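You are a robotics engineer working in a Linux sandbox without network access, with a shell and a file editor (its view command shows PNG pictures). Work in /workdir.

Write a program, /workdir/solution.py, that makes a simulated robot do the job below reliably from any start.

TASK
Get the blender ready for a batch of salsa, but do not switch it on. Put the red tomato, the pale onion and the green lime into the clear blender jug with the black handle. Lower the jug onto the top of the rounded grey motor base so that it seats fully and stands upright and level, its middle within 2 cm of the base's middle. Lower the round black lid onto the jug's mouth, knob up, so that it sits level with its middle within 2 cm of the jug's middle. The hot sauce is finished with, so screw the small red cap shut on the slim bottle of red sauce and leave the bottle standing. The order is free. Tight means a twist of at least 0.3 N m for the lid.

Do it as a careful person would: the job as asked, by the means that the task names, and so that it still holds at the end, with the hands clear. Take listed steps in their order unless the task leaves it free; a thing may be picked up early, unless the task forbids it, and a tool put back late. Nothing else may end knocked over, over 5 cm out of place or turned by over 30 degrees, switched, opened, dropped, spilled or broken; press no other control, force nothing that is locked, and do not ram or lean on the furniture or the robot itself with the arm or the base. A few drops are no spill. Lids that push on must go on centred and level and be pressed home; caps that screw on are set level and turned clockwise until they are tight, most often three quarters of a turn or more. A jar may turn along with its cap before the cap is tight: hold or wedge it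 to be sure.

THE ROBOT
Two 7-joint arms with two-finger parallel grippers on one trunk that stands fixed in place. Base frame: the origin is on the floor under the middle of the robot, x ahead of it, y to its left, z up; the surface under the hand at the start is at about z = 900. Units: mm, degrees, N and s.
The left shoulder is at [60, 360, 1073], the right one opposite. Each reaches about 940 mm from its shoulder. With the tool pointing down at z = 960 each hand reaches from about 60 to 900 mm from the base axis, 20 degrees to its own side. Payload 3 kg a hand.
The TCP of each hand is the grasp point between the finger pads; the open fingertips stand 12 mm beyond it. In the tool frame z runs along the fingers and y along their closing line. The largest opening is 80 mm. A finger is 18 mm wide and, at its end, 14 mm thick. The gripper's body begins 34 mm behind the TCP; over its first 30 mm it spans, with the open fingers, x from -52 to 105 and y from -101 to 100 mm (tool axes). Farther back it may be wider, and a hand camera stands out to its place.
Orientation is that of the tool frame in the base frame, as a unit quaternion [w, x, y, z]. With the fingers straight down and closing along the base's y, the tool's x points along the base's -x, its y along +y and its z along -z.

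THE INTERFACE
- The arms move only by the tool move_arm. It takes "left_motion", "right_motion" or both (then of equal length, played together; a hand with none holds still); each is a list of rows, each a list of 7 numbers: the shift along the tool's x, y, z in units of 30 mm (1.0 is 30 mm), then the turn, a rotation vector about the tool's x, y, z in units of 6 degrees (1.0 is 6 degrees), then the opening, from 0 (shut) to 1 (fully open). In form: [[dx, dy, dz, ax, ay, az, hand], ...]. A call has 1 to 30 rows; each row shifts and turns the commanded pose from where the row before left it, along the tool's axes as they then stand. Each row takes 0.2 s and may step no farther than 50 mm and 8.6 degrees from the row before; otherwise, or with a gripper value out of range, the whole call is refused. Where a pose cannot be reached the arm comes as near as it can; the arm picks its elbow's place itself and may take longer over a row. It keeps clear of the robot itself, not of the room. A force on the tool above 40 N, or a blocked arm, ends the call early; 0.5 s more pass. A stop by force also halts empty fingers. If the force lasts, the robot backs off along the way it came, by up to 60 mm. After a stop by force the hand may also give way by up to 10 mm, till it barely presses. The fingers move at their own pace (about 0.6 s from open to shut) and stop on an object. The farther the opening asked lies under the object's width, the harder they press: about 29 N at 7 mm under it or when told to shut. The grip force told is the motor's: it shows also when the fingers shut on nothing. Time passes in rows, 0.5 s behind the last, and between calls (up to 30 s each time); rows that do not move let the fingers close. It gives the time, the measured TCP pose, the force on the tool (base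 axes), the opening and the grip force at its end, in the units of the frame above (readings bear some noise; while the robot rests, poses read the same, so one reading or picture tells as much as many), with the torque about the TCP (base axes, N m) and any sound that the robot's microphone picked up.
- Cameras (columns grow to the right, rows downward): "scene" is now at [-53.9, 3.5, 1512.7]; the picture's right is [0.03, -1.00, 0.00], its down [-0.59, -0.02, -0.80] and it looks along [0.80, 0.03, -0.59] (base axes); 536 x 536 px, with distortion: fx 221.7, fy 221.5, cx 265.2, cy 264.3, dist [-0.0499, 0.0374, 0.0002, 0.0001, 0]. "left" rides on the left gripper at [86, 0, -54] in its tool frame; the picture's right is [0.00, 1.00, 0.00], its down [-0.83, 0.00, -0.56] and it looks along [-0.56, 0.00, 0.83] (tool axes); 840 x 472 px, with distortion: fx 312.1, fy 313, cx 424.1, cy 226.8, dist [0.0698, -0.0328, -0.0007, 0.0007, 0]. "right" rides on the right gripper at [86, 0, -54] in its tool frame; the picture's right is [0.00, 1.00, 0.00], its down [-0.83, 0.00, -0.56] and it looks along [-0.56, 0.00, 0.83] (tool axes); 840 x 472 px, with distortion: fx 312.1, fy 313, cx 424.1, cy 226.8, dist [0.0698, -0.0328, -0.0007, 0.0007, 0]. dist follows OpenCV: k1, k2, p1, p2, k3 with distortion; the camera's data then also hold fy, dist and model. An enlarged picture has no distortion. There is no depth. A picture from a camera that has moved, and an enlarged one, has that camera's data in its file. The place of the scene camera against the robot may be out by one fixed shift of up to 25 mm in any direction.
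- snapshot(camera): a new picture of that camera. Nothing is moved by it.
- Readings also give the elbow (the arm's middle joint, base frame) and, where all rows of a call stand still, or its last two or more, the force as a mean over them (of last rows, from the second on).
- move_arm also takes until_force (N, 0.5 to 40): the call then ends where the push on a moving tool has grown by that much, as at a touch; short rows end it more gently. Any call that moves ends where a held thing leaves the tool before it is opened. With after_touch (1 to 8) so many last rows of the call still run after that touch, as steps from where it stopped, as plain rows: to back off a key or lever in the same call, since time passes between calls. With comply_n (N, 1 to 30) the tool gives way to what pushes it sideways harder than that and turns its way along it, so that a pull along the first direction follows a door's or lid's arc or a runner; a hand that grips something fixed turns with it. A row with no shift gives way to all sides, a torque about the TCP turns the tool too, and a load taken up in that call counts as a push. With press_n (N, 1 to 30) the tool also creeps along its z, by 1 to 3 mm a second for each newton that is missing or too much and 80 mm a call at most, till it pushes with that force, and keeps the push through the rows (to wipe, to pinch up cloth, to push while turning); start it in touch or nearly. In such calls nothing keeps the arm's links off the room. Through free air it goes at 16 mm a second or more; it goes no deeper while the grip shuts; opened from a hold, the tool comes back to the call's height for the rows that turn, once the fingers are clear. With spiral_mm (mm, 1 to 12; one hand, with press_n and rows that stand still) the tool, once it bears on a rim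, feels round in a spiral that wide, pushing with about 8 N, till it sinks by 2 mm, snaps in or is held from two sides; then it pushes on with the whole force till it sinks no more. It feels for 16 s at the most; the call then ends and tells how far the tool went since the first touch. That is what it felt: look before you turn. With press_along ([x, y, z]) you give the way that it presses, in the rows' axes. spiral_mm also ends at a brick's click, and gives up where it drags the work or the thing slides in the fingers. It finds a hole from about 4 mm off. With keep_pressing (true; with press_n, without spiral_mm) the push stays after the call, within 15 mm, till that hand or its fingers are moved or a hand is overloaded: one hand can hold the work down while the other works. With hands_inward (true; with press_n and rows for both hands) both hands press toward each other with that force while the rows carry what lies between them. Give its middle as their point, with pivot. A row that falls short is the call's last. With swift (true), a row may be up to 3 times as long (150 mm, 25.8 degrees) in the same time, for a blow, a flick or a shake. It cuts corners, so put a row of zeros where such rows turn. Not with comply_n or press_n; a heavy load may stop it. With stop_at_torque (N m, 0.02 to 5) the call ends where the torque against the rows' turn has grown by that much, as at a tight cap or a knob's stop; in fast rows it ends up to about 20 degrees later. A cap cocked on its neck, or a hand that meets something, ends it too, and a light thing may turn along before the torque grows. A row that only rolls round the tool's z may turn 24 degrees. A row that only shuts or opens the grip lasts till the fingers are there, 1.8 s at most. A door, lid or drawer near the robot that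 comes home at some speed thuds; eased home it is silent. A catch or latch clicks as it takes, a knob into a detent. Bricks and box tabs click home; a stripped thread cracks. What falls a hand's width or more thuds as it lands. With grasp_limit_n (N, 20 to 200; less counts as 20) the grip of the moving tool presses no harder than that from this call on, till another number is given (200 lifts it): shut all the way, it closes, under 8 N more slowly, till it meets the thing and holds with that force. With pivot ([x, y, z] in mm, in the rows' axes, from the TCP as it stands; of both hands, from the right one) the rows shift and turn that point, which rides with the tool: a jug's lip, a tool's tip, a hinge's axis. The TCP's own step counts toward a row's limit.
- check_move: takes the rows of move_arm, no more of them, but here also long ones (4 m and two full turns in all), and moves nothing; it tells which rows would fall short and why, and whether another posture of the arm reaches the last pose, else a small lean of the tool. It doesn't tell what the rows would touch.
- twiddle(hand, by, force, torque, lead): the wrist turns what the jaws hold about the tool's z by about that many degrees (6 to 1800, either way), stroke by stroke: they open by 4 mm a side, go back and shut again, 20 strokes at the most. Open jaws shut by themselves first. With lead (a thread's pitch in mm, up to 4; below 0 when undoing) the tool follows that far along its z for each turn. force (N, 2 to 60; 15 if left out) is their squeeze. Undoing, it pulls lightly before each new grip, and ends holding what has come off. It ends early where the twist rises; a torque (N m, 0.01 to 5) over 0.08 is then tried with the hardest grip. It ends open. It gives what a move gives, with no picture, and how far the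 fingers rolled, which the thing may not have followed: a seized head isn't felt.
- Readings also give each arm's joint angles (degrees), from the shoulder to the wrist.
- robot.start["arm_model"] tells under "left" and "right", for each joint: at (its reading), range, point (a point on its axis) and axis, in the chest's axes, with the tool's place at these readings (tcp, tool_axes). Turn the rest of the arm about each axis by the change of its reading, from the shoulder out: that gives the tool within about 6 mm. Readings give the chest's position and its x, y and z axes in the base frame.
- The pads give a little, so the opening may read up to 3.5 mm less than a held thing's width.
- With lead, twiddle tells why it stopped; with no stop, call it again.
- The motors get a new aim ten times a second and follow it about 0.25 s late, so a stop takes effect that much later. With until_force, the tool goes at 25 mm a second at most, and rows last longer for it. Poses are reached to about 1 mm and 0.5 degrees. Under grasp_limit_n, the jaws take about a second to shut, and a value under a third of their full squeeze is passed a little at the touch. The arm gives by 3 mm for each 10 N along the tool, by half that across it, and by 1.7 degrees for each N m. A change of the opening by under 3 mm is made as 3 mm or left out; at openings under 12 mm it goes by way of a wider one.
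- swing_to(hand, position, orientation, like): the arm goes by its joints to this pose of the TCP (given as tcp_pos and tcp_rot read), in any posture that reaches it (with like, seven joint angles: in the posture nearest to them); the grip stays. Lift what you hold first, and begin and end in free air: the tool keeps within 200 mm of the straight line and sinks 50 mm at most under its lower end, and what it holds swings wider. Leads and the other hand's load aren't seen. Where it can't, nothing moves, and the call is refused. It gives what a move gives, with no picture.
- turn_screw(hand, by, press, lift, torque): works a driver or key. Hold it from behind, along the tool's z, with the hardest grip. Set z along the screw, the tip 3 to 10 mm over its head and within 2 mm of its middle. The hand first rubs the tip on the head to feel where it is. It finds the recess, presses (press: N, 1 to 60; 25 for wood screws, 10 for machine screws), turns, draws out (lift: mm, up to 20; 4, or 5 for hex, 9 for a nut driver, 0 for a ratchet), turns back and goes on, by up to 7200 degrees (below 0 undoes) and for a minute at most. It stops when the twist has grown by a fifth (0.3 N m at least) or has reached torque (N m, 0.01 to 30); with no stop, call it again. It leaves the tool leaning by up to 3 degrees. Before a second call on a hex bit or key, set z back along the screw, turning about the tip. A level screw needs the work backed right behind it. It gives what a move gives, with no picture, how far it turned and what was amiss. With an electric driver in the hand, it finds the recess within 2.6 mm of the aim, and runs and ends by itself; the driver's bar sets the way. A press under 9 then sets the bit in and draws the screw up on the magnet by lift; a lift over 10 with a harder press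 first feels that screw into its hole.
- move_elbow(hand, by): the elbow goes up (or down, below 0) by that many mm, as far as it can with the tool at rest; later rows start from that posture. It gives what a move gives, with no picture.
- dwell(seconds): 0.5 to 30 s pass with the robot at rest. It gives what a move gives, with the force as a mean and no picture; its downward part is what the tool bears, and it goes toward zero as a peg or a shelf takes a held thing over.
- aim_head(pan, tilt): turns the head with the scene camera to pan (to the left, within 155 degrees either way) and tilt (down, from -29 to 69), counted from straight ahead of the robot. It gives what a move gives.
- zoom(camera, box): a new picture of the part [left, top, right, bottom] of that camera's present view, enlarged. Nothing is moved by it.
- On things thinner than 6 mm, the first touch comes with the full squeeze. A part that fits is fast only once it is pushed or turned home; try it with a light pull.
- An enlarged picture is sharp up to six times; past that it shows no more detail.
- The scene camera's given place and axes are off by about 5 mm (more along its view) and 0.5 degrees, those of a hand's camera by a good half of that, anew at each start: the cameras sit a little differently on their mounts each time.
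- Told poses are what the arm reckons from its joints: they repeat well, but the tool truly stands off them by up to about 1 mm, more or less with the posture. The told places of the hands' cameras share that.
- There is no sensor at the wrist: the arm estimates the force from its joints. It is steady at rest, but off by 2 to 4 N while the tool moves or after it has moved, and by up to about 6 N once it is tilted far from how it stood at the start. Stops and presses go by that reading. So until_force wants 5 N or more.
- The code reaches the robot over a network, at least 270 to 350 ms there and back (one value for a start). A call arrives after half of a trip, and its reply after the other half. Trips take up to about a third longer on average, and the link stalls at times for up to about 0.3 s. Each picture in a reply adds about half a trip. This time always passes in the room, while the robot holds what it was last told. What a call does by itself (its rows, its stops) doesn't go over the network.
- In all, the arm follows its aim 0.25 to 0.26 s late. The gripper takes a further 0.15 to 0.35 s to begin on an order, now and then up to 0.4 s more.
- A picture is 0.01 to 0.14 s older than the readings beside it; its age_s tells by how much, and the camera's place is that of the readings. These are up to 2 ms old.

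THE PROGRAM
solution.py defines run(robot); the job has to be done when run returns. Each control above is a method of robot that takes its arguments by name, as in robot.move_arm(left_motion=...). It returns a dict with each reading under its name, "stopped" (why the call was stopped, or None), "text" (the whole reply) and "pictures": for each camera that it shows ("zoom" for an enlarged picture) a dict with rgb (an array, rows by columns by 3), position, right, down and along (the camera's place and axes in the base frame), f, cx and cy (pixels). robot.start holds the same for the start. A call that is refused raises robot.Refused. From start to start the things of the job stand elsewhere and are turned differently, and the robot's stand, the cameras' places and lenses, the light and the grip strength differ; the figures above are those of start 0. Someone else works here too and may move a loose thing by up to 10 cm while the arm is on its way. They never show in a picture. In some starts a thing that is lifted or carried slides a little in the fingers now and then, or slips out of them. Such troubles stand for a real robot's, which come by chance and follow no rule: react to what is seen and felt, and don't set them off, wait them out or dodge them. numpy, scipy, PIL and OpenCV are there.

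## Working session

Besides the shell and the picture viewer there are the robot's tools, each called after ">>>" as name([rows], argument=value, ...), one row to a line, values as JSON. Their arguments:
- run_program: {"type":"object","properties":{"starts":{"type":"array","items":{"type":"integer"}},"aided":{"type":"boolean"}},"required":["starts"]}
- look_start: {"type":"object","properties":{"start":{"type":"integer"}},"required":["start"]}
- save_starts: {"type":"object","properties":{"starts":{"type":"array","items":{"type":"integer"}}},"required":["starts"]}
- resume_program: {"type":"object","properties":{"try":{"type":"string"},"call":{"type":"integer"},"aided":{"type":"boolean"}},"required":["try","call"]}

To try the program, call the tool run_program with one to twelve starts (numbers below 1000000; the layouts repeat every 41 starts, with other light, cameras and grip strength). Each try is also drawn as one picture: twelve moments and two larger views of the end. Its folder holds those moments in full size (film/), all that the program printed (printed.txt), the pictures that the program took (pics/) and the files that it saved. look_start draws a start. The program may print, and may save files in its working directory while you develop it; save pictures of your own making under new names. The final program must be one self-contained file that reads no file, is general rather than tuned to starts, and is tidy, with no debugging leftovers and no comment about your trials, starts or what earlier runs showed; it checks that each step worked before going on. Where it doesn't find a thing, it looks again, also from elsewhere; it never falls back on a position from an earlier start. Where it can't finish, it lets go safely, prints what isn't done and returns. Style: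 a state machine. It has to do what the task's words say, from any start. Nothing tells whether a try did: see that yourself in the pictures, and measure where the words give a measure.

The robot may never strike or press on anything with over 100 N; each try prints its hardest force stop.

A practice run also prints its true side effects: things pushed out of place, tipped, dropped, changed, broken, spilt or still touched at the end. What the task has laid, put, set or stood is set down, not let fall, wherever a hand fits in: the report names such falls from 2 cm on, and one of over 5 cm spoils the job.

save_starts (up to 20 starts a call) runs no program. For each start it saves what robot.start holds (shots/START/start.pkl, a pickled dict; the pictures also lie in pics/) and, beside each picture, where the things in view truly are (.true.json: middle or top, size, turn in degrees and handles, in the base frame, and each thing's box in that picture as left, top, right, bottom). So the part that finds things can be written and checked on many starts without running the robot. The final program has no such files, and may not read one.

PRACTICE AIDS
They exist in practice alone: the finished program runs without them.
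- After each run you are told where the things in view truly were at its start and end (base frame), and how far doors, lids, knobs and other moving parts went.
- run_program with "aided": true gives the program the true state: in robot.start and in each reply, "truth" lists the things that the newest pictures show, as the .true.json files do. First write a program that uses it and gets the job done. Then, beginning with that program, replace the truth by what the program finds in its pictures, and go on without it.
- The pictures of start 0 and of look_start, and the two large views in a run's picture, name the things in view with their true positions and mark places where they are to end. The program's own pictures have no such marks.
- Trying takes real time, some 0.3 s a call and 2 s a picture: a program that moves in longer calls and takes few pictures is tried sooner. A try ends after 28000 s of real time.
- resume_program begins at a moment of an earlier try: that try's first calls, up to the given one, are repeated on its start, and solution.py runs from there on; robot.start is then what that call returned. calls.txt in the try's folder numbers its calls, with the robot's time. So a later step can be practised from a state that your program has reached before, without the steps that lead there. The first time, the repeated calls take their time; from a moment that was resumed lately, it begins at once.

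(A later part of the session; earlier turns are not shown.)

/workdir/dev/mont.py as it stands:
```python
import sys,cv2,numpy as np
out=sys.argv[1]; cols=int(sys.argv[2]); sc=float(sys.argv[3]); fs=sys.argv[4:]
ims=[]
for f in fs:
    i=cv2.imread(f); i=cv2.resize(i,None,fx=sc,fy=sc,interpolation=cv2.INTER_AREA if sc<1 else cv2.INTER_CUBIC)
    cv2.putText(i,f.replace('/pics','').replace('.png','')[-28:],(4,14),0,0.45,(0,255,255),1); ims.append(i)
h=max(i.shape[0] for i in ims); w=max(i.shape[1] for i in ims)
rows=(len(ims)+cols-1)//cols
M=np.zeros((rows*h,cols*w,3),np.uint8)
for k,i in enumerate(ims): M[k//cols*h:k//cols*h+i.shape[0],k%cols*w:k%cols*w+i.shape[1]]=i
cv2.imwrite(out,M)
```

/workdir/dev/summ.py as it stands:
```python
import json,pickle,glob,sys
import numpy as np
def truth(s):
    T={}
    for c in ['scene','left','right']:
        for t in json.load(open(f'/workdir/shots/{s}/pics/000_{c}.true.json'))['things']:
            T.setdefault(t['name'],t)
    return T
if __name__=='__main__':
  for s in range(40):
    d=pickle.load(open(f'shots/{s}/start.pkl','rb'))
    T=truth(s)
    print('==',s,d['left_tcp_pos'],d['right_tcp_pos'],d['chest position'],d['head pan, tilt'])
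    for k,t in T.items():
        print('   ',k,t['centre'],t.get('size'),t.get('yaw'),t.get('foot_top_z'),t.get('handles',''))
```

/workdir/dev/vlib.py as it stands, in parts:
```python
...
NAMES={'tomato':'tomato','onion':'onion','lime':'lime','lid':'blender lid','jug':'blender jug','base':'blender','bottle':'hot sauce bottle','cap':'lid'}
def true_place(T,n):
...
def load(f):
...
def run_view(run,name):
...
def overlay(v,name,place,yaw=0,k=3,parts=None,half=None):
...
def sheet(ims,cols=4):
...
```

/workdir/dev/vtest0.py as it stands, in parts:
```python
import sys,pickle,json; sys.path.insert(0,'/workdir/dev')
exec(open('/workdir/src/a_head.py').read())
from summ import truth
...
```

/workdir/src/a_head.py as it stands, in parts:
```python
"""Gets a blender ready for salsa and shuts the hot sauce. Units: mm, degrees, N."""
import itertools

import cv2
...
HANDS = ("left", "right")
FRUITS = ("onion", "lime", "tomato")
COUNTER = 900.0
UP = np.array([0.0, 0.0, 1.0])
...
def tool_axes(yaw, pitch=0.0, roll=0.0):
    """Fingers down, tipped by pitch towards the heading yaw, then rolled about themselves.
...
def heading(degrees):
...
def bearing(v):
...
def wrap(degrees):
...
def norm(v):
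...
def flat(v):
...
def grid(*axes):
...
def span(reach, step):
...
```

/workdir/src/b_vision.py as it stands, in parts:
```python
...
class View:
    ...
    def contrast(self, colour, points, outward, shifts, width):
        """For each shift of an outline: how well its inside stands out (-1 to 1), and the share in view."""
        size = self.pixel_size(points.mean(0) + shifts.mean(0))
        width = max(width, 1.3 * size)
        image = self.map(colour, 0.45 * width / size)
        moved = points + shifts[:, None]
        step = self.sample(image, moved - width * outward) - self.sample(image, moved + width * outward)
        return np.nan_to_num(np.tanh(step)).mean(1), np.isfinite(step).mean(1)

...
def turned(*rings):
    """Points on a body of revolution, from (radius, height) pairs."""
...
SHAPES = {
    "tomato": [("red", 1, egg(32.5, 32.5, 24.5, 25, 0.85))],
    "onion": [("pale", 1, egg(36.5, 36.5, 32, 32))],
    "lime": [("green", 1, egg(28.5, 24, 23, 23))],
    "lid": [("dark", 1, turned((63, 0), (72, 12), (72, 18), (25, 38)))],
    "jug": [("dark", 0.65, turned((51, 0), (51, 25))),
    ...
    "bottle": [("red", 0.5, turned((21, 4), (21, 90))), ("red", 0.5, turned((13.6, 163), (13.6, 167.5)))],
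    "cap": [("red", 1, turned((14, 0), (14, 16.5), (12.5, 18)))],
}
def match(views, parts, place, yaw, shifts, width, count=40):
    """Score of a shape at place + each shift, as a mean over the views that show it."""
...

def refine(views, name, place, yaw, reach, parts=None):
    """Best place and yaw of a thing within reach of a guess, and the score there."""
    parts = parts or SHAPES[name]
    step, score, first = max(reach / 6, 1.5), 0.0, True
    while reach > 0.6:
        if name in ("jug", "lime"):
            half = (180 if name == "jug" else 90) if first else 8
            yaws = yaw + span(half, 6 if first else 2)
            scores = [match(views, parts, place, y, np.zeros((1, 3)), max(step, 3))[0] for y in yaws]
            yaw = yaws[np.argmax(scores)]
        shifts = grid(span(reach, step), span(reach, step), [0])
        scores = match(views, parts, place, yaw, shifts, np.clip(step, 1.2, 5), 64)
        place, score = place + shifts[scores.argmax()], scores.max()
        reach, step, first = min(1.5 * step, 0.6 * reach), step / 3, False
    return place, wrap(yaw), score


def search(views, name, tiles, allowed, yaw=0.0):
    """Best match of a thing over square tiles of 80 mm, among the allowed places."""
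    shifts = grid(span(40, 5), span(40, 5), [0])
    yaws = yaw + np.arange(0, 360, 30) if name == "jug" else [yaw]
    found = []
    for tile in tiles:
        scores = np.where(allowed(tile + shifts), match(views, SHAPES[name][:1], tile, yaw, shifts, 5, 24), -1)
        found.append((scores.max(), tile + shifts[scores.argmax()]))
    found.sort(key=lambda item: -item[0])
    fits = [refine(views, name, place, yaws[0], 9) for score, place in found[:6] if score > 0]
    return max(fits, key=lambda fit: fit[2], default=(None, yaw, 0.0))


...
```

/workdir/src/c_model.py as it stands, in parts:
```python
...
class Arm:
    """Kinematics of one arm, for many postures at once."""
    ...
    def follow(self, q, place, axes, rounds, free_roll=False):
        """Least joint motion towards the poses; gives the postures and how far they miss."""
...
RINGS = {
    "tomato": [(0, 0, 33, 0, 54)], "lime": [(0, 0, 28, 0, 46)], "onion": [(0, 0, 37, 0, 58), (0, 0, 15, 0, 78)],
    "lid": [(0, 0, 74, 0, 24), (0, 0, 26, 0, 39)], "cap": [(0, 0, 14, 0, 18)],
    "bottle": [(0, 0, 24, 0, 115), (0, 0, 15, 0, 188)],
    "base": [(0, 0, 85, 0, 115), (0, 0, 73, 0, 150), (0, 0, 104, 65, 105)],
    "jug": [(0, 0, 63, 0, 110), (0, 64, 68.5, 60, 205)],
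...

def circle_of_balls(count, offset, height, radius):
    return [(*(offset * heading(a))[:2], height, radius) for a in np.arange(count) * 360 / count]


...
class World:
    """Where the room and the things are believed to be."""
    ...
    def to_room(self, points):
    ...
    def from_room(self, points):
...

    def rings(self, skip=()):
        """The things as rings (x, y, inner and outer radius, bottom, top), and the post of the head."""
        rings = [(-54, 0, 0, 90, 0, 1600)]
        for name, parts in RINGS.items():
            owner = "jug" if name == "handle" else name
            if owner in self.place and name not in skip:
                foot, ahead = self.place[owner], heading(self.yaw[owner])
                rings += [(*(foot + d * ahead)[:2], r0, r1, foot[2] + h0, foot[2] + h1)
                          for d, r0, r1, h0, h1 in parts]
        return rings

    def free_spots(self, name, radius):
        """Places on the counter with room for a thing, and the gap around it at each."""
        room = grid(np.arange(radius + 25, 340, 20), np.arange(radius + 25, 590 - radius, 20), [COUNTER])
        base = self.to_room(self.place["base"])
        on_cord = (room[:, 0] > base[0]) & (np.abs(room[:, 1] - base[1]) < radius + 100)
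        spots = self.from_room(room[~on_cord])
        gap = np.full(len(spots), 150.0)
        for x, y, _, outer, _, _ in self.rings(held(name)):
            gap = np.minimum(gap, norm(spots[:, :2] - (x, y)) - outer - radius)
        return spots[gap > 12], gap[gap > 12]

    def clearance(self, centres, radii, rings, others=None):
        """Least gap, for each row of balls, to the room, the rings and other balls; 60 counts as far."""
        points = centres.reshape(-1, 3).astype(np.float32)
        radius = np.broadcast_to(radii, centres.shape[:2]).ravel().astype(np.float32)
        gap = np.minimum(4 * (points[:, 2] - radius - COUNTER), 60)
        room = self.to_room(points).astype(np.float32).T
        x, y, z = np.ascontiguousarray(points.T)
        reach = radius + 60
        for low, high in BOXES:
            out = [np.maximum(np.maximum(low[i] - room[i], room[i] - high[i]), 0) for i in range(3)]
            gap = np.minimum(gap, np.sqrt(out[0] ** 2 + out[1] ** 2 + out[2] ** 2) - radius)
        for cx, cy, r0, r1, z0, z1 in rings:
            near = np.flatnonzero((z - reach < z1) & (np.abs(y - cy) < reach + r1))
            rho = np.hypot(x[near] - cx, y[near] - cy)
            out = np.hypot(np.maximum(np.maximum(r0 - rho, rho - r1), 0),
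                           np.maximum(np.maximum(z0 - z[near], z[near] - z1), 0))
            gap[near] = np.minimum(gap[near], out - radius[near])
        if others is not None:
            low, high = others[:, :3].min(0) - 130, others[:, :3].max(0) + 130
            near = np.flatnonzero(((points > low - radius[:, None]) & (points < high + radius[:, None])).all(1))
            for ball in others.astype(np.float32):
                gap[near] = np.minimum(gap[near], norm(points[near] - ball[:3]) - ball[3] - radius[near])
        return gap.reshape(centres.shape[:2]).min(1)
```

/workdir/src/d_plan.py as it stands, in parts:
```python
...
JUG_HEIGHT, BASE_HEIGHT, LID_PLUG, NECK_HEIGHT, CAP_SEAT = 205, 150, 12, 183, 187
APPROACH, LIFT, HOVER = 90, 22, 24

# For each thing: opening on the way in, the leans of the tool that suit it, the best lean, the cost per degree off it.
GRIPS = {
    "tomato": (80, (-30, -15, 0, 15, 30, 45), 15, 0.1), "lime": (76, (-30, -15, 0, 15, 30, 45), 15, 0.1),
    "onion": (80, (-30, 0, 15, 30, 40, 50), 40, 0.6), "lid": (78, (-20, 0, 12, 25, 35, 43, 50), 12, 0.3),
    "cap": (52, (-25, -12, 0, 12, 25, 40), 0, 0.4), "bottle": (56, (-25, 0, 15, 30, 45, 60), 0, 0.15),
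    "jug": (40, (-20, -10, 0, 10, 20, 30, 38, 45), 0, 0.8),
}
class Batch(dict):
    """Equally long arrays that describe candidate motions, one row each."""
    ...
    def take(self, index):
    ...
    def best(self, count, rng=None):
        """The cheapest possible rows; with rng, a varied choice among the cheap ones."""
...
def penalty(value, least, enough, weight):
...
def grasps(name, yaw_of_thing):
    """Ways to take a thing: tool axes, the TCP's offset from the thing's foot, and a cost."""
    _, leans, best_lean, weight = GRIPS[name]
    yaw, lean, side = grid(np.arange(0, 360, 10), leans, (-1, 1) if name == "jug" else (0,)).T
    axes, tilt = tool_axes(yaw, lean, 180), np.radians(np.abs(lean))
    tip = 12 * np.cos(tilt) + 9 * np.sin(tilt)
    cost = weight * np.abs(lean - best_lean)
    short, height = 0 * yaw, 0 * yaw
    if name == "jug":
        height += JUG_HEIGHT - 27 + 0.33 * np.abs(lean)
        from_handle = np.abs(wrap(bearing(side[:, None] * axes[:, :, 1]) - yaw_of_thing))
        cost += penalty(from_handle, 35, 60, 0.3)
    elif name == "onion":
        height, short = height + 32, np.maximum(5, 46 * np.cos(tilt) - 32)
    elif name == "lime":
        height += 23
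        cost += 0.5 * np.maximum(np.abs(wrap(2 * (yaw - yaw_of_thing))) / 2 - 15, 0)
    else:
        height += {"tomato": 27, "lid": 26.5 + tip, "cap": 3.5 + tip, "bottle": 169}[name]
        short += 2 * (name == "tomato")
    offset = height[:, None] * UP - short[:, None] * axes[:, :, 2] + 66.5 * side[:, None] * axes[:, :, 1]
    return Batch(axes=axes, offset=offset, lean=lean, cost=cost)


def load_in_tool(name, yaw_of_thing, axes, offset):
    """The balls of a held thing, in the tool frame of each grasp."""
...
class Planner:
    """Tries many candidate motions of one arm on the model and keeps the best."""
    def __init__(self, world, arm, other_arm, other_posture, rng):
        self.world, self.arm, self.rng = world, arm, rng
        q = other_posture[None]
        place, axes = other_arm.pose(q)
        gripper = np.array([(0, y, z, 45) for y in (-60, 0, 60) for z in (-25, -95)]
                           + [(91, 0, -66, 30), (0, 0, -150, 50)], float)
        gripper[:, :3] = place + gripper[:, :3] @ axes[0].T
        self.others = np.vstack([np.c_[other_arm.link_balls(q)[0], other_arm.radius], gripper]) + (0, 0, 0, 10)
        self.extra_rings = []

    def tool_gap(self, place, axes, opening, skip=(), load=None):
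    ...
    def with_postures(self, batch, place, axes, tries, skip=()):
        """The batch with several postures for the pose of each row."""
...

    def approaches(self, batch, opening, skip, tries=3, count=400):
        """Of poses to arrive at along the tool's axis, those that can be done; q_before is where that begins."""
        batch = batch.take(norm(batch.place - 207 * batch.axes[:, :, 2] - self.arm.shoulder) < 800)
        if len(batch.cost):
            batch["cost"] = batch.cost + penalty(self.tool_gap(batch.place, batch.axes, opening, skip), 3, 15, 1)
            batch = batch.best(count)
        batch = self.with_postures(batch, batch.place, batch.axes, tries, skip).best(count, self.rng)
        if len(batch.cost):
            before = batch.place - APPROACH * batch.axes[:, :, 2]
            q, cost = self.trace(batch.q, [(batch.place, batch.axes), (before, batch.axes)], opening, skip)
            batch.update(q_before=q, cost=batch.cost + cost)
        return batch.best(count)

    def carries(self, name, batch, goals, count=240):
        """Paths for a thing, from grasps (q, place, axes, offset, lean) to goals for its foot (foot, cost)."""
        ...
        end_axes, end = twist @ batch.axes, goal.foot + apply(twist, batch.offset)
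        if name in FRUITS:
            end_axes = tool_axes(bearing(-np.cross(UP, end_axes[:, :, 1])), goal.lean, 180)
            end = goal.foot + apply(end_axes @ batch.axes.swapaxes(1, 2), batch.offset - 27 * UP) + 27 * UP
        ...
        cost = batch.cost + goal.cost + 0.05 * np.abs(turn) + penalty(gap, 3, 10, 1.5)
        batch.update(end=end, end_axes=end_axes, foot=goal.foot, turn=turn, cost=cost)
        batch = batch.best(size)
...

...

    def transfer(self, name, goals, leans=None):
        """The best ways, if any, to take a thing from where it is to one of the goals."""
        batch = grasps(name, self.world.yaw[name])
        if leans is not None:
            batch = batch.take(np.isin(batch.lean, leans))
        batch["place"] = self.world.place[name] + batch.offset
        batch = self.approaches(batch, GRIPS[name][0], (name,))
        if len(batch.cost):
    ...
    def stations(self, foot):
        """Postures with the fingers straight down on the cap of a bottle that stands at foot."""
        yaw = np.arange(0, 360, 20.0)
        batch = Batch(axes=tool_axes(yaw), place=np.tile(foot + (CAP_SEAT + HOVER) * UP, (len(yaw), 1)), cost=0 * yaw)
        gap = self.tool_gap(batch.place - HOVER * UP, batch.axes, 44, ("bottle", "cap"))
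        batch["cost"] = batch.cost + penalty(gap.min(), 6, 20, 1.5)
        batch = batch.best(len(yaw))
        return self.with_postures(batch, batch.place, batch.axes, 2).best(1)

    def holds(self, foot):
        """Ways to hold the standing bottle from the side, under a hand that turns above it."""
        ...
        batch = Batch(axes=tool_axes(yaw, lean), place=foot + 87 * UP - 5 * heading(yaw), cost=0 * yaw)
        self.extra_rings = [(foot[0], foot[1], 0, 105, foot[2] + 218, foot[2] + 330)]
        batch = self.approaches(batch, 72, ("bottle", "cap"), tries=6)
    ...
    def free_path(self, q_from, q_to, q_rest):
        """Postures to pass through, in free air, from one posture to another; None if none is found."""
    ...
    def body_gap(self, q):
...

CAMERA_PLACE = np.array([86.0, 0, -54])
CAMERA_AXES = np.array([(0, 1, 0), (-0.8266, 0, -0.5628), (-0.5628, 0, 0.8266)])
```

View /workdir/v/a.png

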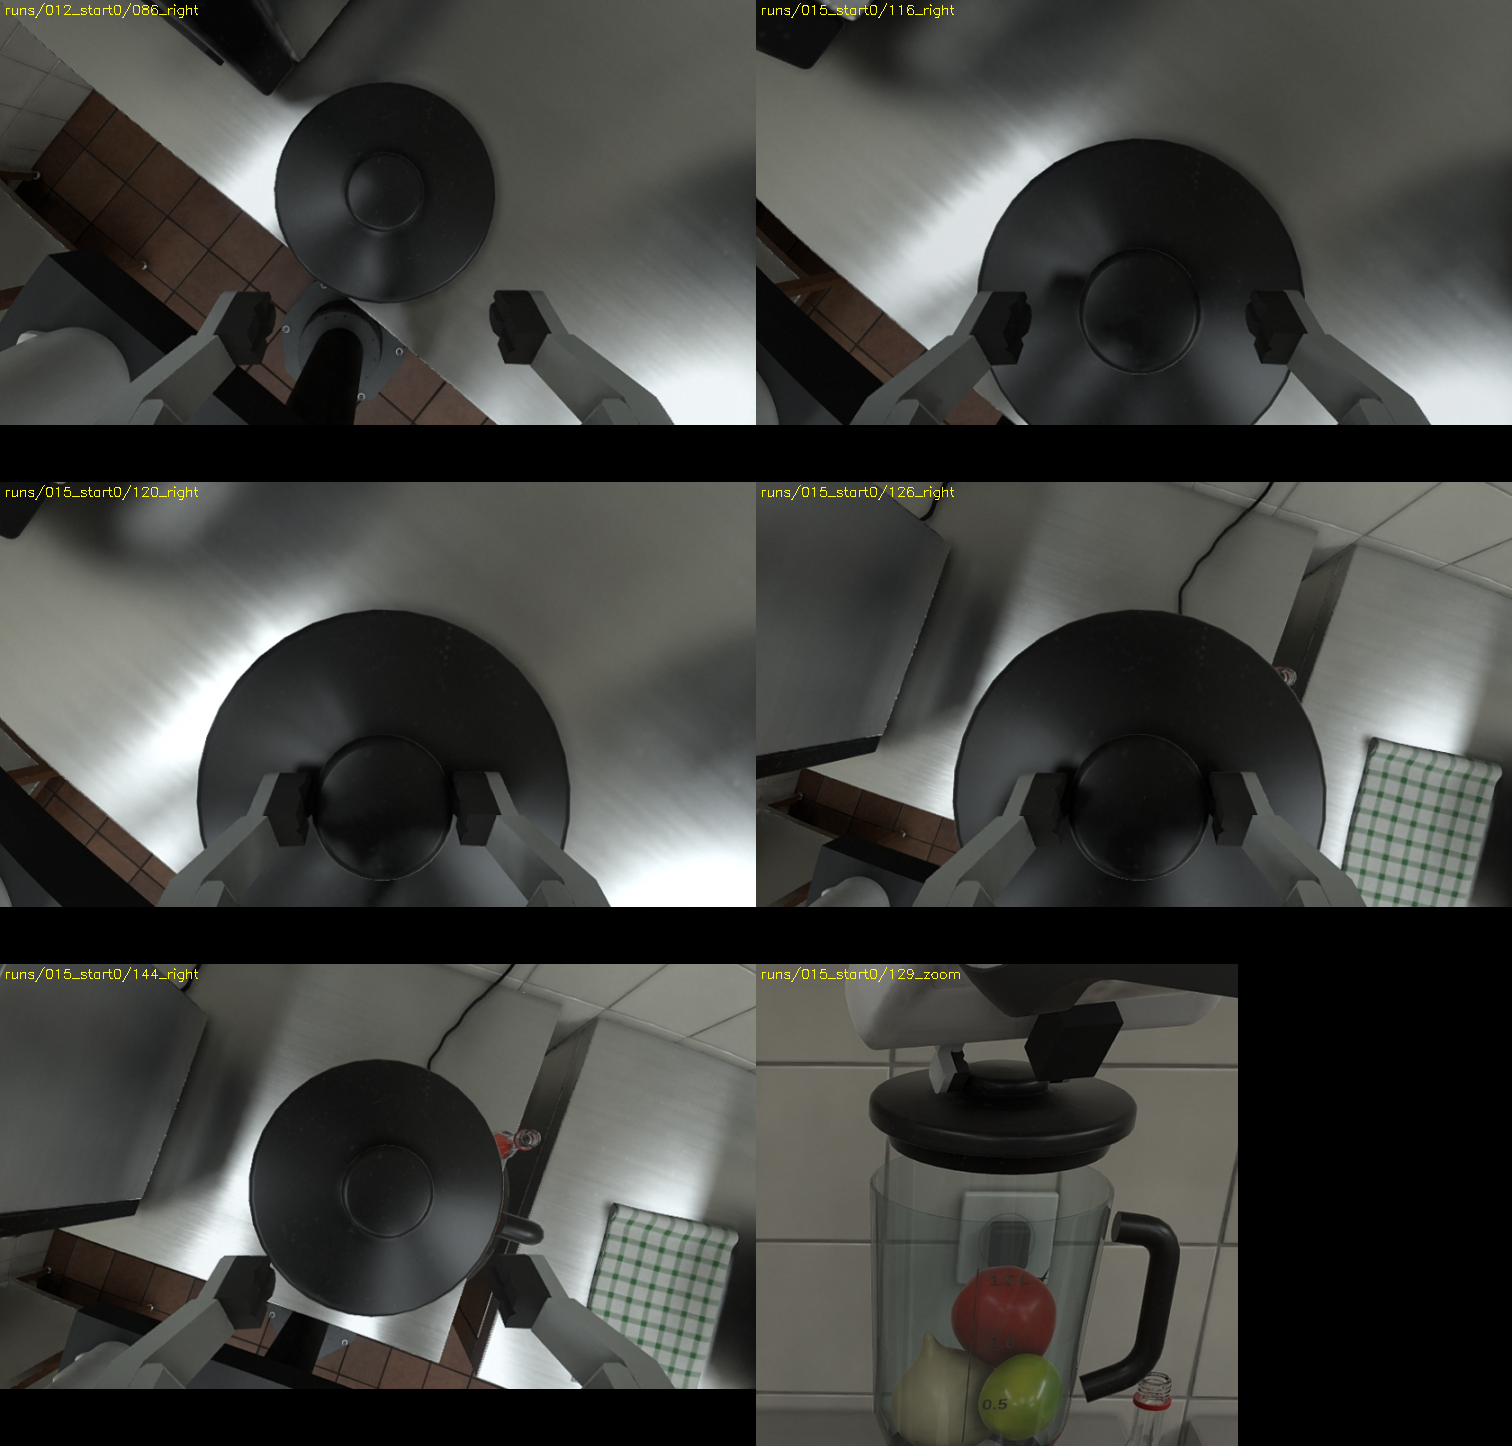

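```bash
cd /workdir; python3 - <<'E'
s=open('src/b_vision.py').read()
s=s.replace("return np.nan_to_num(np.tanh(step)).mean(1)","return np.nan_to_num(0.75 * np.tanh(step) + 0.25 * np.tanh(step / 4)).mean(1)")
s=s.replace("turned((63, 0), (72, 12), (72, 18), (25, 38))","turned((61, 0), (73, 12), (73, 23), (25, 38))")
s=s.replace("turned((14, 0), (14, 16.5), (12.5, 18))","turned((13.5, 0), (13.5, 16.5), (12.5, 18))")
a=s.index("def refine("); b=s.index("def search(")
s=s[:a]+'''def refine(views, name, place, yaw, reach, slide=0):
    """Best place and yaw of a thing within reach of a guess, and the score there; slide frees its height."""
    parts = SHAPES[name]
    ray = place - views[0].origin
    basis = np.array([(1, 0, 0), (0, 1, 0), ray / ray[2] * slide / reach])
    step, score, first = max(reach / 6, 1.5), 0.0, True
    while reach > 0.6:
        if name in ("jug", "lime"):
            half = (180 if name == "jug" else 90) if first else 8
            yaws = yaw + span(half, 6 if first else 2)
            scores = [match(views, parts, place, y, np.zeros((1, 3)), max(step, 3))[0] for y in yaws]
            yaw = yaws[np.argmax(scores)]
        shifts = grid(span(reach, step), span(reach, step), span(reach, step) if slide else [0]) @ basis
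        scores = match(views, parts, place, yaw, shifts, np.clip(step, 1.2, 5), 64)
        place, score = place + shifts[scores.argmax()], scores.max()
        reach, step, first = min(1.5 * step, 0.6 * reach), step / 3, False
    return place, wrap(yaw), score


'''+s[b:]
open('src/b_vision.py','w').write(s)
E
cat > dev/vtest4.py <<'E'
exec(open('/workdir/dev/vlib.py').read())
ims=[]
for run,pic,n,p,yaw in [('012_start0','086_right','lid',(495,204,900),0),('012_start0','030_right','lid',(495,204,900),0),('015_start0','116_right','lid',(515,118,900),0),('015_start0','126_right','lid',(705,-102,1279),0),
   ('013_start3','007_right','cap',(750,-300,900),0),('013_start3','010_right','cap',(750,-300,900),0),('013_start3','012_right','cap',(750,-300,900),0),('013_start3','028_right','cap',(510,-180,1088),0),('013_start3','028_right','bottle',(511,-178,900),0),('013_start3','033_right','cap',(511,-178,1072),0),('013_start3','050_right','cap',(511,-178,1069),0),('013_start3','019_left','bottle',(510,-179,900),0)]:
    v=run_view(run,pic); p=np.array(p,float); f,y,sc=refine([v],n,p,yaw,12); g,y,s2=refine([v],n,p,yaw,12,12); print(n,f-p,round(sc,2),g-p,round(s2,2))
    ims.append(overlay(v,n,p,yaw))
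sheet(ims)
E
python3 dev/vtest4.py
```

```text
lid [-0.2  0.4  0. ] 0.78 [-0.2  0.4  0. ] 0.78
lid [ 0.4 -4.7  0. ] 0.55 [-0.3 -1.9 -2.2] 0.58
lid [-0.2  1.1  0. ] 0.89 [-0.   1.3 -0.2] 0.89
lid [0.9 1.1 0. ] 0.82 [ 1.   1.1 -0.4] 0.82
cap [ 0.4 -0.4  0. ] 0.79 [ 0.4  0.1 -0.7] 0.79
cap [ 0.2 -0.7  0. ] 0.72 [ 0.2  0.7 -1.1] 0.72
cap [ 0.9 -3.1  0. ] 0.59 [ 1.  -6.8  2.7] 0.64
cap [ 0.2 -0.7  0. ] 0.79 [-0.   0.1 -0.7] 0.8
bottle [ 0.  -0.4  0. ] 0.28 [-0.2 -2.7  3.6] 0.31
cap [ 0.2 -6.   0. ] 0.68 [ 0.3 -8.3  2.2] 0.74
cap [-2.  -0.7  0. ] 0.8 [-3.  -0.9  2.4] 0.8
bottle [-1.3 -0.7  0. ] 0.53 [-1.4 -0.7 -0.2] 0.53
```

View /workdir/v/a.png

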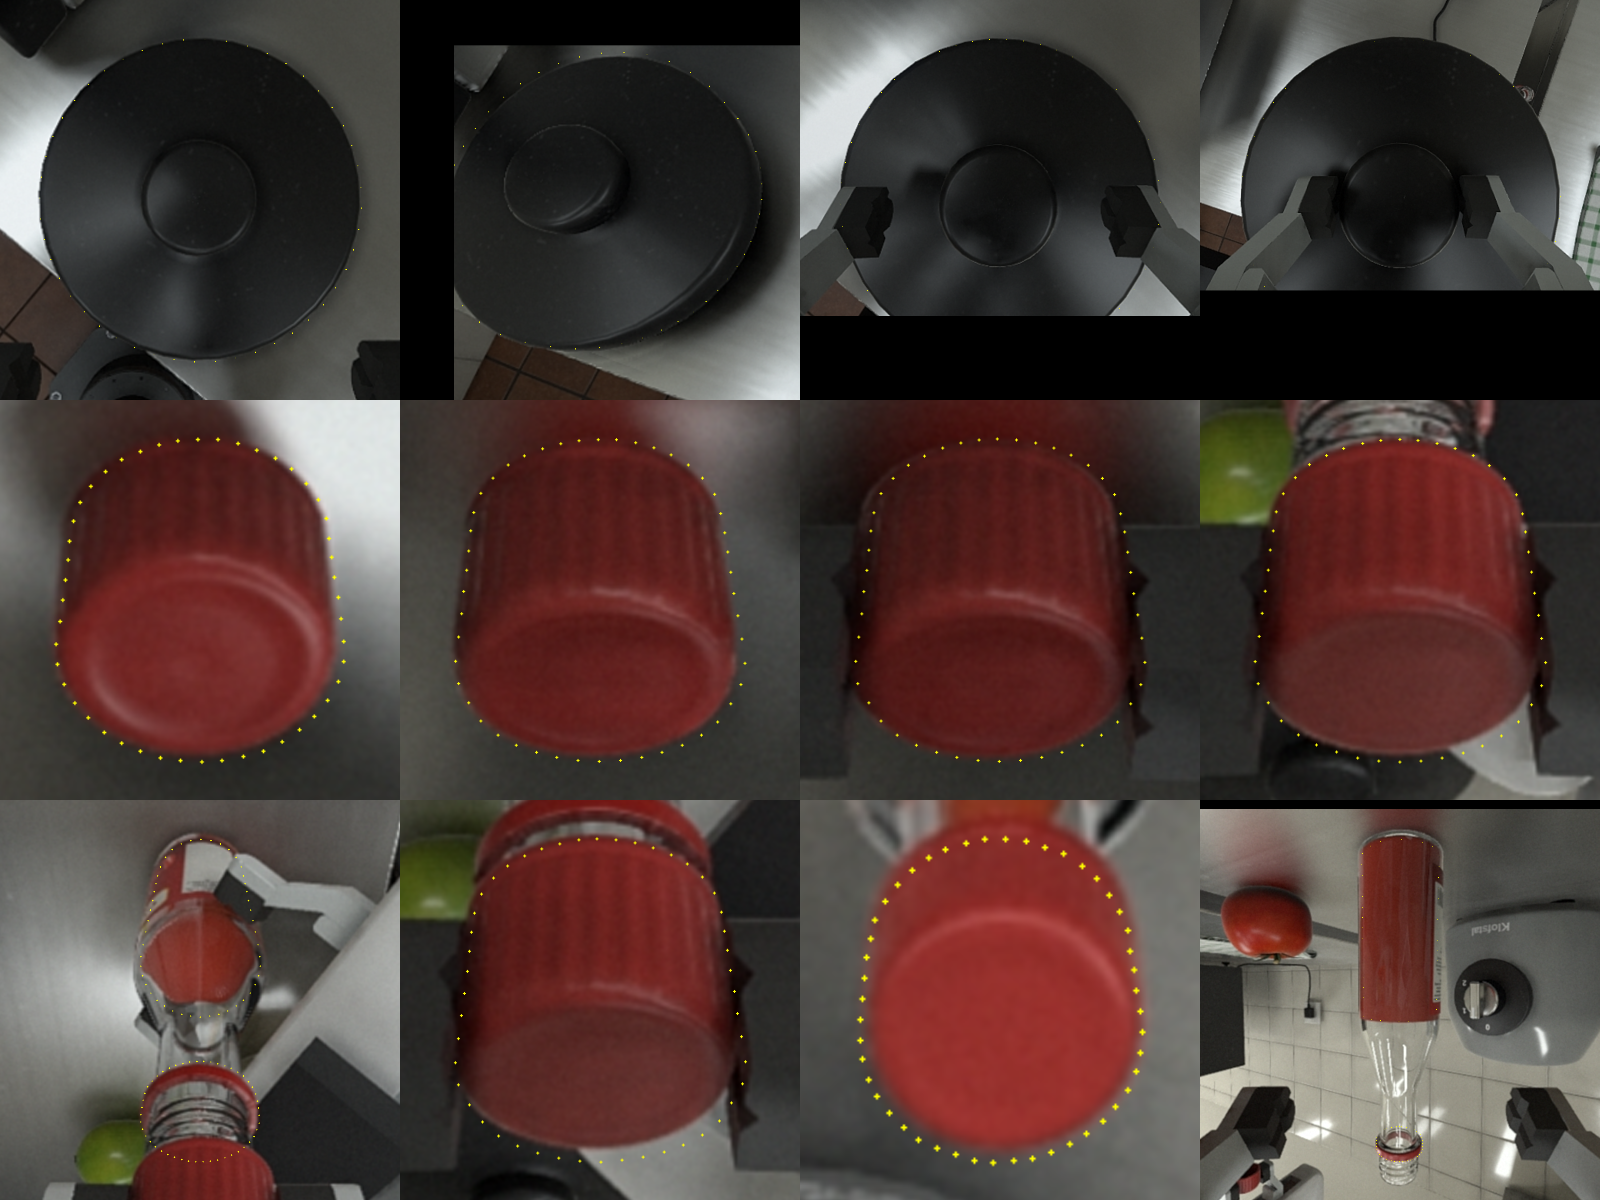

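```bash
cd /workdir; python3 - <<'E'
s=open('src/c_model.py').read()
s=s.replace('''    "base": [(0, 0, 85, 0, 115), (0, 0, 73, 0, 150), (0, 0, 104, 65, 105)],''','''    "base": [(0, 0, 85, 0, 115), (0, 0, 73, 0, 150)], "dial": [(0, 0, 104, 65, 105)],''')
s=s.replace('''def circle_of_balls''','''OWNERS = {"handle": "jug", "dial": "base"}


def circle_of_balls''')
s=s.replace('''}


OWNERS''','''}
OWNERS''')
a=s.index("    def rings("); b=s.index("    def free_spots(")
s=s[:a]+'''    def supposing(self, name, place):
        other = copy.deepcopy(self)
        other.place[name] = place
        return other

    def rings(self, skip=()):
        """The things and the post of the head as rings: x, y, inner and outer radius, bottom, top, least gap.

        The base's dial may face any way, so its ring is only to be avoided where that can be done."""
        rings = [(-54, 0, 0, 90, 0, 1600, -np.inf)]
        for name, parts in RINGS.items():
            owner = OWNERS.get(name, name)
            if owner in self.place and name not in skip:
                foot, ahead = self.place[owner], heading(self.yaw[owner])
                rings += [(*(foot + d * ahead)[:2], r0, r1, foot[2] + h0, foot[2] + h1, 4 if name == "dial" else -np.inf)
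                          for d, r0, r1, h0, h1 in parts]
        return rings

'''+s[b:]
s=s.replace("for x, y, _, outer, _, _ in self.rings","for x, y, _, outer, *_ in self.rings")
s=s.replace("for cx, cy, r0, r1, z0, z1 in rings:","for cx, cy, r0, r1, z0, z1, least in rings:")
s=s.replace("gap[near] = np.minimum(gap[near], out - radius[near])","gap[near] = np.minimum(gap[near], np.maximum(out - radius[near], least))")
open('src/c_model.py','w').write(s)
s=open('src/a_head.py').read()
s=s.replace("import itertools\n","import copy\nimport itertools\nfrom collections import Counter\n")
s=s.replace('FRUITS = (','OTHER = {"left": "right", "right": "left"}\nFRUITS = (')
open('src/a_head.py','w').write(s)
s=open('src/d_plan.py').read()
s=s.replace("foot[2] + 218, foot[2] + 330)]","foot[2] + 218, foot[2] + 330, -np.inf)]")
s=s.replace('''        gripper = np.array([(0, y, z, 45) for y in (-60, 0, 60) for z in (-25, -95)]
                           + [(91, 0, -66, 30), (0, 0, -150, 50)], float)
''','''        gripper = np.array([(0, y, z, r) for y in (-72, -24, 24, 72) for z, r in ((-55, 28), (-100, 32))]
                           + [(0, -30, -10, 22), (0, 30, -10, 22), (-41, 0, -64, 18), (91, 0, -66, 27), (0, 0, -150, 48)], float)
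''')
s=s.replace("other_arm.radius], gripper]) + (0, 0, 0, 10)","other_arm.radius + 10], gripper])")
s=s.replace('''        batch.update(end=end, end_axes''','''        if name == "jug":
            handle = goal.foot + 106 * heading(self.world.yaw[name] + turn)
            for other in {"bottle", "cap"} & set(self.world.place):
                cost += penalty(norm(flat(handle - self.world.place[other])), 0, 170, 0.15)
        batch.update(end=end, end_axes''')
s=s.replace('''    def transfer(self, name, goals, leans=None):''','''    def transfer(self, name, goals):''')
s=s.replace('''        if leans is not None:
            batch = batch.take(np.isin(batch.lean, leans))
''','')
s=s[:s.index("CAMERA_PLACE = np.array")].rstrip()+"\n"
s=s.replace('''
# For each thing: opening on''','''CAMERA_PLACE = np.array([86.0, 0, -54])
CAMERA_AXES = np.array([(0, 1, 0), (-0.8266, 0, -0.5628), (-0.5628, 0, 0.8266)])

# For each thing: opening on''')
s=s.replace('''        return self.with_postures(batch, batch.place, batch.axes, 2).best(1)''','''        batch = self.approaches(batch, GRIPS["cap"][0], ("bottle", "cap"), 2, 45)
        if len(batch.cost):
            batch["cost"] = batch.cost + 0.05 * np.abs(batch.q[:, 6] - (self.arm.low[6] + self.arm.high[6]) / 2)
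        return batch.best(1)''')
s=s.replace('''(CAP_SEAT + HOVER) * UP''','''CAP_SEAT * UP''').replace("self.tool_gap(batch.place - HOVER * UP, batch.axes, 44","self.tool_gap(batch.place, batch.axes, 44")
s=s.replace("        batch = batch.best(len(yaw))\n        batch = self.approaches","        batch = self.approaches")
s=s.replace("def approaches(self, batch, opening, skip, tries=3, count=400):","def approaches(self, batch, opening, skip, tries=3, distance=APPROACH, count=400):")
s=s.replace("before = batch.place - APPROACH * batch.axes[:, :, 2]\n            q, cost = self.trace","before = batch.place - distance * batch.axes[:, :, 2]\n            q, cost = self.trace")
s=s.replace("batch.update(q_before=q, cost=batch.cost + cost)","batch.update(before=before, q_before=q, cost=batch.cost + cost)")
s+='''

def goal_at(foot):
    return Batch(foot=np.array([foot]), cost=np.zeros(1))


def spread(spots, cost, count):
    """The cheapest spots that are not close to one another."""
    chosen = []
    for i in np.argsort(cost):
        if len(chosen) < count and all(norm(spots[i] - spots[j]) > 50 for j in chosen):
            chosen.append(i)
    return spots[chosen]


class Tactics:
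    """Chooses which hand does a step and how. A plan is one row of a batch, with its hand, thing and goal."""

    def __init__(self, start):
        self.arms = {hand: Arm(start, hand) for hand in HANDS}
        self.rng = np.random.default_rng(0)
        self.rest = {}

    def aim_rest(self, target):
        """Resting postures, out of each other's way, from which both hand cameras overlook the target."""
        for hand, side in zip(HANDS, (1, -1)):
            place = np.array([[310, 330 * side, 1400.0]])
            axes = tool_axes(0.6 * bearing(target - place), -5)
            self.rest[hand] = self.arms[hand].follow(np.array([[0, -25, 0, 100, 0, 105, 0.0]]), place, axes, 25)[0][0]

    def planner(self, world, hand, other_posture=None):
        other_posture = self.rest[OTHER[hand]] if other_posture is None else other_posture
        return Planner(world, self.arms[hand], self.arms[OTHER[hand]], other_posture, self.rng)

    def direct(self, world, name, goals, goal):
        plans = [(hand, self.planner(world, hand).transfer(name, goals)) for hand in HANDS]
        plans = [Batch(batch.take(0), hand=hand, name=name, goal=goal) for hand, batch in plans if len(batch.cost)]
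        return min(plans, key=lambda plan: plan.cost, default=None)

    def to_best_spot(self, world, name, spots, costs):
        costs = np.array(costs, float)
        goals = Batch(foot=spots, cost=costs).best(6)
        return self.direct(world, name, goals, "counter") if len(goals.cost) else None

    def transfer(self, world, name, goals, goal):
        """A plan to the goal; where that is out of reach or tight, one to a spot from which it is easier."""
        plan = self.direct(world, name, goals, goal)
        if plan is None or plan.cost > 75:
            spots, gap = world.free_spots(name, max(ring[2] for ring in RINGS[name]))
            spots = spread(spots, 0.1 * norm(flat(spots) - (500, 0, 0)) + np.maximum(60 - gap, 0), 6)
            onward = [self.direct(world.supposing(name, spot), name, goals, goal) for spot in spots]
            relay = self.to_best_spot(world, name, spots, [np.inf if p is None else p.cost + 25 for p in onward])
            if plan is None or (relay is not None and relay.cost < plan.cost):
                return relay
        return plan

    def into_jug(self, world, name):
        lean, height = grid((0, 15, 30, 45, 55), (-14, -6, 2, 10, 18)).T
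        foot = world.place["jug"] + (JUG_HEIGHT - 27 + height)[:, None] * UP
        return self.transfer(world, name, Batch(foot=foot, lean=lean, cost=0.8 * height + 0.1 * lean), "jug")

    def screwing(self, world):
        """A plan for one hand to hold the bottle where it stands and the other to turn the cap, or None."""
        plans, foot = [], world.place["bottle"]
        for hand in HANDS:
            turn = self.planner(world, hand).stations(foot)
            if len(turn.cost):
                hold = self.planner(world, OTHER[hand], turn.q[0]).holds(foot)
                if len(hold.cost):
                    plans.append(Batch(hand=OTHER[hand], turn=turn.take(0), hold=hold.take(0),
                                       cost=turn.cost[0] + hold.cost[0]))
        return min(plans, key=lambda plan: plan.cost, default=None)

    def onto_bottle(self, world):
        """A plan to set the cap on the bottle; or first, to bring the bottle where both hands can work on it."""
        here = self.screwing(world)
        plan = None
        if here is not None:
            plan = self.transfer(world, "cap", goal_at(world.place["bottle"] + NECK_HEIGHT * UP), "bottle")
        if plan is None or plan.goal != "bottle" or here.cost > 50 or plan.cost > 75:
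            spots, gap = world.free_spots("bottle", 24)
            apart = norm(flat(spots - world.place["cap"]))
            cost = np.maximum(100 - gap, 0) + np.maximum(150 - apart, 0) + 0.06 * norm(flat(spots) - (500, -50, 0))
            spots = spread(spots, cost, 14)
            there = [self.screwing(world.supposing("bottle", spot)) for spot in spots]
            move = self.to_best_spot(world, "bottle", spots, [np.inf if p is None else p.cost for p in there])
            if move is not None and norm(move.foot - world.place["bottle"]) > 40:
                onward = self.direct(world.supposing("bottle", move.foot), "cap",
                                     goal_at(move.foot + NECK_HEIGHT * UP), "bottle")
                if plan is None or move.cost + (150 if onward is None else onward.cost) + 15 < here.cost + plan.cost:
                    return move
        return plan
'''
open('src/d_plan.py','w').write(s)
E
cat > dev/dry.py <<'E'
exec(open('/workdir/dev/vlib.py').read())
for f in ('c_model','d_plan'): exec(compile(open(f'/workdir/src/{f}.py').read(),f,'exec'))
rooms=pickle.load(open('/workdir/dev/rooms.pkl','rb'))
def setup(s):
    d=pickle.load(open(f'/workdir/shots/{s}/start.pkl','rb')); T=truth(s); w=World(); w.origin,w.turn=rooms[s]
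    if 'microwave time dial' in T and s!=32: w.origin=flat(np.array(T['microwave time dial']['centre'])-(67,661,0)); w.turn=0
    for n in NAMES:
        p=true_place(T,n); w.place[n]=p if p is not None else w.from_room(np.array([334,49,900.])); w.yaw[n]=T.get(NAMES[n],{}).get('yaw',0)
    t=Tactics(d); t.aim_rest(w.from_room(np.array([250,300,900.])))
    return d,w,t
def path(w,t,h,a,b,o=None):
    p=t.planner(w,h,o).free_path(a,b,t.rest[h]); return 'X' if p is None else str(len(p)-1)
if __name__=='__main__':
  for s in map(int,sys.argv[1:]):
    d,w,t=setup(s); t0=time.time(); out=f'{s:2d} '
    out+='rest '+' '.join(f'{t.planner(w,h).body_gap(t.rest[h][None])[0]:.0f}' for h in HANDS)+' '
    for step in ('jug',)+FRUITS+('lid','cap'):
        for k in range(4):
            if step=='jug': p=t.transfer(w,'jug',goal_at(w.place['base']+150*UP),'base')
            elif step=='lid': p=t.transfer(w,'lid',goal_at(w.place['jug']+205*UP),'jug')
            elif step=='cap': p=t.onto_bottle(w)
            else: p=t.into_jug(w,step)
            if p is None: out+=f'{step[:3].upper()}-NONE '; break
            a=path(w,t,p.hand,t.rest[p.hand],p.q_before)
            w.place[p.name]=p.foot; w.yaw[p.name]+=p.turn
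            if p.name in FRUITS and p.goal=='jug': del w.place[p.name]
            if p.name=='lid' and p.goal=='jug': w.place['lid']=p.foot-12*UP
            if p.name=='cap' and p.goal=='bottle': w.place['cap']=p.foot-11*UP
            q=t.arms[p.hand].follow(p.q_end[None],(p.end-60*p.end_axes[:,2])[None],p.end_axes[None],8)[0][0]
            out+=f'{p.name[:3]}{">" if p.goal=="counter" else ""}:{p.hand[0]}{p.cost:.0f}/{p.lean:.0f}[{a}{path(w,t,p.hand,q,t.rest[p.hand])}] '
            if p.goal!='counter': break
    p=t.screwing(w)
    if p is None: out+='SCREW-NONE'
    else: out+=f'hold:{p.hand[0]}{p.cost:.0f}[{path(w,t,p.hand,t.rest[p.hand],p.hold.q_before)}{path(w,t,OTHER[p.hand],t.rest[OTHER[p.hand]],p.turn.q_before,p.hold.q)}]'
    print(out,f'{time.time()-t0:.0f}s',flush=True)
E
cat > dev/par.sh <<'E'
#!/bin/bash
# par.sh script args... : splits args over two processes
export OMP_NUM_THREADS=1 OPENBLAS_NUM_THREADS=1; s=$1; shift; a=(); b=(); i=0
for x in "$@"; do if (( i%2 )); then b+=($x); else a+=($x); fi; ((i++)); done
python3 $s "${a[@]}" > /tmp/a.txt 2>&1 & python3 $s "${b[@]}" > /tmp/b.txt 2>&1; wait; cat /tmp/a.txt /tmp/b.txt | sort -n
E
chmod +x dev/par.sh; dev/par.sh dev/dry.py 0 18
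```

```text
            ~~~~~~~~~~^^^^^^^^
    else: p=t.into_jug(w,step)
  File "/workdir/dev/dry.py", line 22, in <module>
  File "d_plan", line 163, in carries
  File "d_plan", line 207, in transfer
  File "d_plan", line 319, in direct
  File "d_plan", line 326, in to_best_spot
  File "d_plan", line 335, in transfer
  File "d_plan", line 343, in into_jug
 0 rest 60 60 jug:r20/-10[11] oni:r37/40[21] lim:r43/0[11] tom:r35/0[11] lid:r20/25[11] bot>:r42/60[11] cap:r34/-25[11] hold:r10[11] 29s
KeyError: 'lean'
Traceback (most recent call last):
```

```bash
cd /workdir; sed -i 's/        if name in FRUITS:\n            end_axes/XX/' src/d_plan.py; python3 - <<'E'
s=open('src/d_plan.py').read()
s=s.replace('''        if name in FRUITS:
            end_axes''','''        if "lean" in goals:
            end_axes''')
open('src/d_plan.py','w').write(s)
E
timeout 570 dev/par.sh dev/dry.py $(seq 1 24)
```

```text
 1 rest 60 60 jug:l26/0[21] oni:r32/40[21] lim:r61/45[21] tom:r30/15[11] lid:r19/25[21] bot>:r43/-25[11] cap:r28/-12[21] hold:r20[12] 29s
 2 rest 60 60 jug:l28/-20[11] oni:r45/40[21] lim:r38/0[11] tom:r31/15[11] LID-NONE cap:r31/-25[11] hold:l35[22] 34s
 3 rest 60 60 jug:r43/-20[11] oni:r39/30[21] lim:r43/-30[11] tom:r38/30[21] lid:r46/-20[21] cap:r33/-25[11] hold:r8[12] 13s
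 4 rest 60 60 jug:r34/-10[11] oni:r37/40[11] lim:r42/-15[11] tom:r39/-15[11] lid:r23/25[12] bot>:l14/0[11] cap:r27/0[11] hold:r11[11] 29s
 5 rest 60 60 jug:l55/-20[21] oni:l35/15[21] lim:r37/30[11] tom:l38/0[11] lid:r40/25[22] cap:r23/12[11] hold:r13[11] 18s
 6 rest 60 60 jug:r41/-20[11] oni:r36/30[11] lim:l56/-30[12] tom:r39/0[11] lid:r29/35[11] cap:r31/-25[11] hold:l23[11] 25s
 7 rest 60 60 jug:l12/0[11] oni:r40/30[21] lim:r60/0[11] tom:r33/15[11] lid:r19/12[21] bot>:r49/45[11] cap:r37/-25[11] hold:r23[11] 39s
 8 rest 60 60 jug:l84/45[11] oni:r48/15[11] lim:r52/-15[11] tom:r38/0[11] lid:r27/43[11] bot>:r12/0[11] cap:r26/-12[11] hold:r9[11] 77s
 9 rest 60 60 jug:r23/-10[11] oni:r29/30[21] lim:l46/-15[11] tom:r35/-15[21] lid:r16/12[21] bot>:r41/-25[12] cap:r54/-25[11] hold:r24[41] 39s
10 rest 60 60 jug:r20/-10[11] oni:l41/40[11] lim:l49/-30[11] tom:r31/0[11] lid:r18/12[21] bot>:r30/-25[11] cap:r41/-25[11] hold:r10[21] 37s
11 rest 60 60 jug:r58/30[11] oni:l41/30[12] lim:l49/-15[12] tom:r40/0[11] lid:r35/43[12] bot>:r13/0[11] cap:r26/0[11] hold:r10[11] 48s
12 rest 60 60 jug:l33/-20[21] oni:l33/40[21] lim:r55/45[21] tom:r35/0[11] lid:r32/25[21] bot>:r62/-25[12] cap:r46/-25[12] hold:r41[21] 37s
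13 rest 60 60 jug:l52/38[11] oni:r31/40[21] lim:r43/-15[11] tom:r35/0[11] lid:r42/-20[21] bot>:r11/0[11] cap:r25/0[11] hold:r14[12] 39s
14 rest 60 60 jug:l18/0[21] oni:r33/40[21] lim:r39/15[21] tom:r37/30[11] lid:r16/12[21] bot>:r47/-25[11] cap:r32/-25[11] hold:r43[12] 40s
15 rest 60 60 jug:r20/0[11] oni:r34/30[21] lim:l46/0[21] tom:r34/15[11] lid:r21/25[12] cap:r29/-25[11] hold:l53[21] 30s
16 rest 60 60 jug:r51/30[12] oni:r43/15[21] lim:r42/-15[22] tom:l74/-15[11] lid:r25/25[12] cap:r74/-25[11] hold:l20[11] 26s
17 rest 60 60 jug:r33/-10[11] oni:r37/30[11] lim:r59/-15[21] tom:r36/0[11] lid:r25/25[12] cap:r40/-25[12] hold:r14[11] 27s
18 rest 60 60 jug>:l75/0[11] jug:r51/45[12] oni:r58/15[12] lim:r116/45[12] tom:r59/15[12] lid:r108/50[12] cap:r45/-25[11] hold:l22[11] 78s
19 rest 60 60 jug:r60/45[12] oni:r44/40[11] lim:r45/30[11] tom:r38/15[11] lid:r31/43[12] cap:r30/-25[11] hold:l23[11] 28s
20 rest 60 60 jug:l42/-10[21] oni:l34/30[11] lim:r37/0[21] tom:r36/0[11] lid:r28/25[22] bot>:r11/0[11] cap:r74/-25[11] hold:r9[11] 44s
21 rest 60 60 jug:r61/38[11] oni:r40/40[11] lim:r46/-15[12] tom:r40/15[12] lid:r35/43[12] bot>:r24/-25[11] cap:r25/0[11] hold:r9[21] 41s
22 rest 60 60 jug:r31/-20[11] oni:r37/40[11] lim:r50/-15[11] tom:r36/0[11] lid:r22/35[11] bot>:r28/60[11] cap:r29/-12[11] hold:l7[21] 39s
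23 rest 60 60 jug:r41/-20[11] oni:r31/40[11] lim:r51/-15[11] tom:r51/45[11] lid:r39/35[11] cap:r31/-25[11] hold:l11[11] 24s
24 rest 60 60 jug:l19/0[21] oni:r28/30[22] lim:l36/0[21] tom:l33/15[21] lid:l17/12[11] cap:r24/0[11] hold:r36[12] 27s
```

```bash
cd /workdir; export OMP_NUM_THREADS=1 OPENBLAS_NUM_THREADS=1; (python3 dev/dry.py $(seq 25 40) > /tmp/c.txt 2>&1 &) ; cat > /tmp/t.py <<'E'
exec(open('/workdir/dev/dry.py').read().split("if __name__")[0])
d,w,t=setup(2); w.place['jug']=w.place['base']+150*UP
for f in FRUITS: del w.place[f]
print({k:w.to_room(v).round() for k,v in w.place.items()},w.origin)
for h in HANDS:
    p=t.planner(w,h); b=grasps('lid',0); b['place']=w.place['lid']+b.offset
    g=p.tool_gap(b.place,b.axes,78,('lid',)); print(h,[(l,g[b.lean==l].max().round()) for l in GRIPS['lid'][1]])
    b=p.approaches(b,78,('lid',)); print(len(b.cost),b.cost[:4],b.lean[:10])
    if len(b.cost):
        L=load_in_tool('lid',0,b.axes,b.offset)
        print(p.tool_gap(b.place+22*UP,b.axes,78,('lid',),L)[:10])
E
python3 /tmp/t.py
```

```text
{'lid': array([274., 526., 900.]), 'jug': array([ 227.,  284., 1050.]), 'base': array([227., 284., 900.]), 'bottle': array([240.,  74., 900.]), 'cap': array([334.,  49., 900.])} [ 416. -299.    0.]
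left [(-20, np.float32(33.0)), (0, np.float32(22.0)), (12, np.float32(-3.0)), (25, np.float32(7.0)), (35, np.float32(20.0)), (43, np.float32(22.0)), (50, np.float32(13.0))]
1 [75.4] [35.]
[2.]
right [(-20, np.float32(33.0)), (0, np.float32(22.0)), (12, np.float32(-3.0)), (25, np.float32(7.0)), (35, np.float32(20.0)), (43, np.float32(22.0)), (50, np.float32(13.0))]
0 [] []
```

```bash
cd /workdir; ls runs/013_start3/film runs/014_start13/film; python3 dev/mont.py v/a.png 2 1.2 runs/013_start3/film/*0[46]*.png runs/014_start13/film/*0[28]*.png
```

```text
runs/013_start3/film:
00_0s.png
01_5s.png
02_16s.png
03_22s.png
04_30s.png
05_36s.png
06_42s.png
07_69s.png
08_84s.png
09_101s.png
10_108s.png
11_109s.png

runs/014_start13/film:
00_0s.png
01_6s.png
02_12s.png
03_14s.png
04_18s.png
05_20s.png
06_20s.png
07_23s.png
08_23s.png
09_28s.png
10_31s.png
11_31s.png
```

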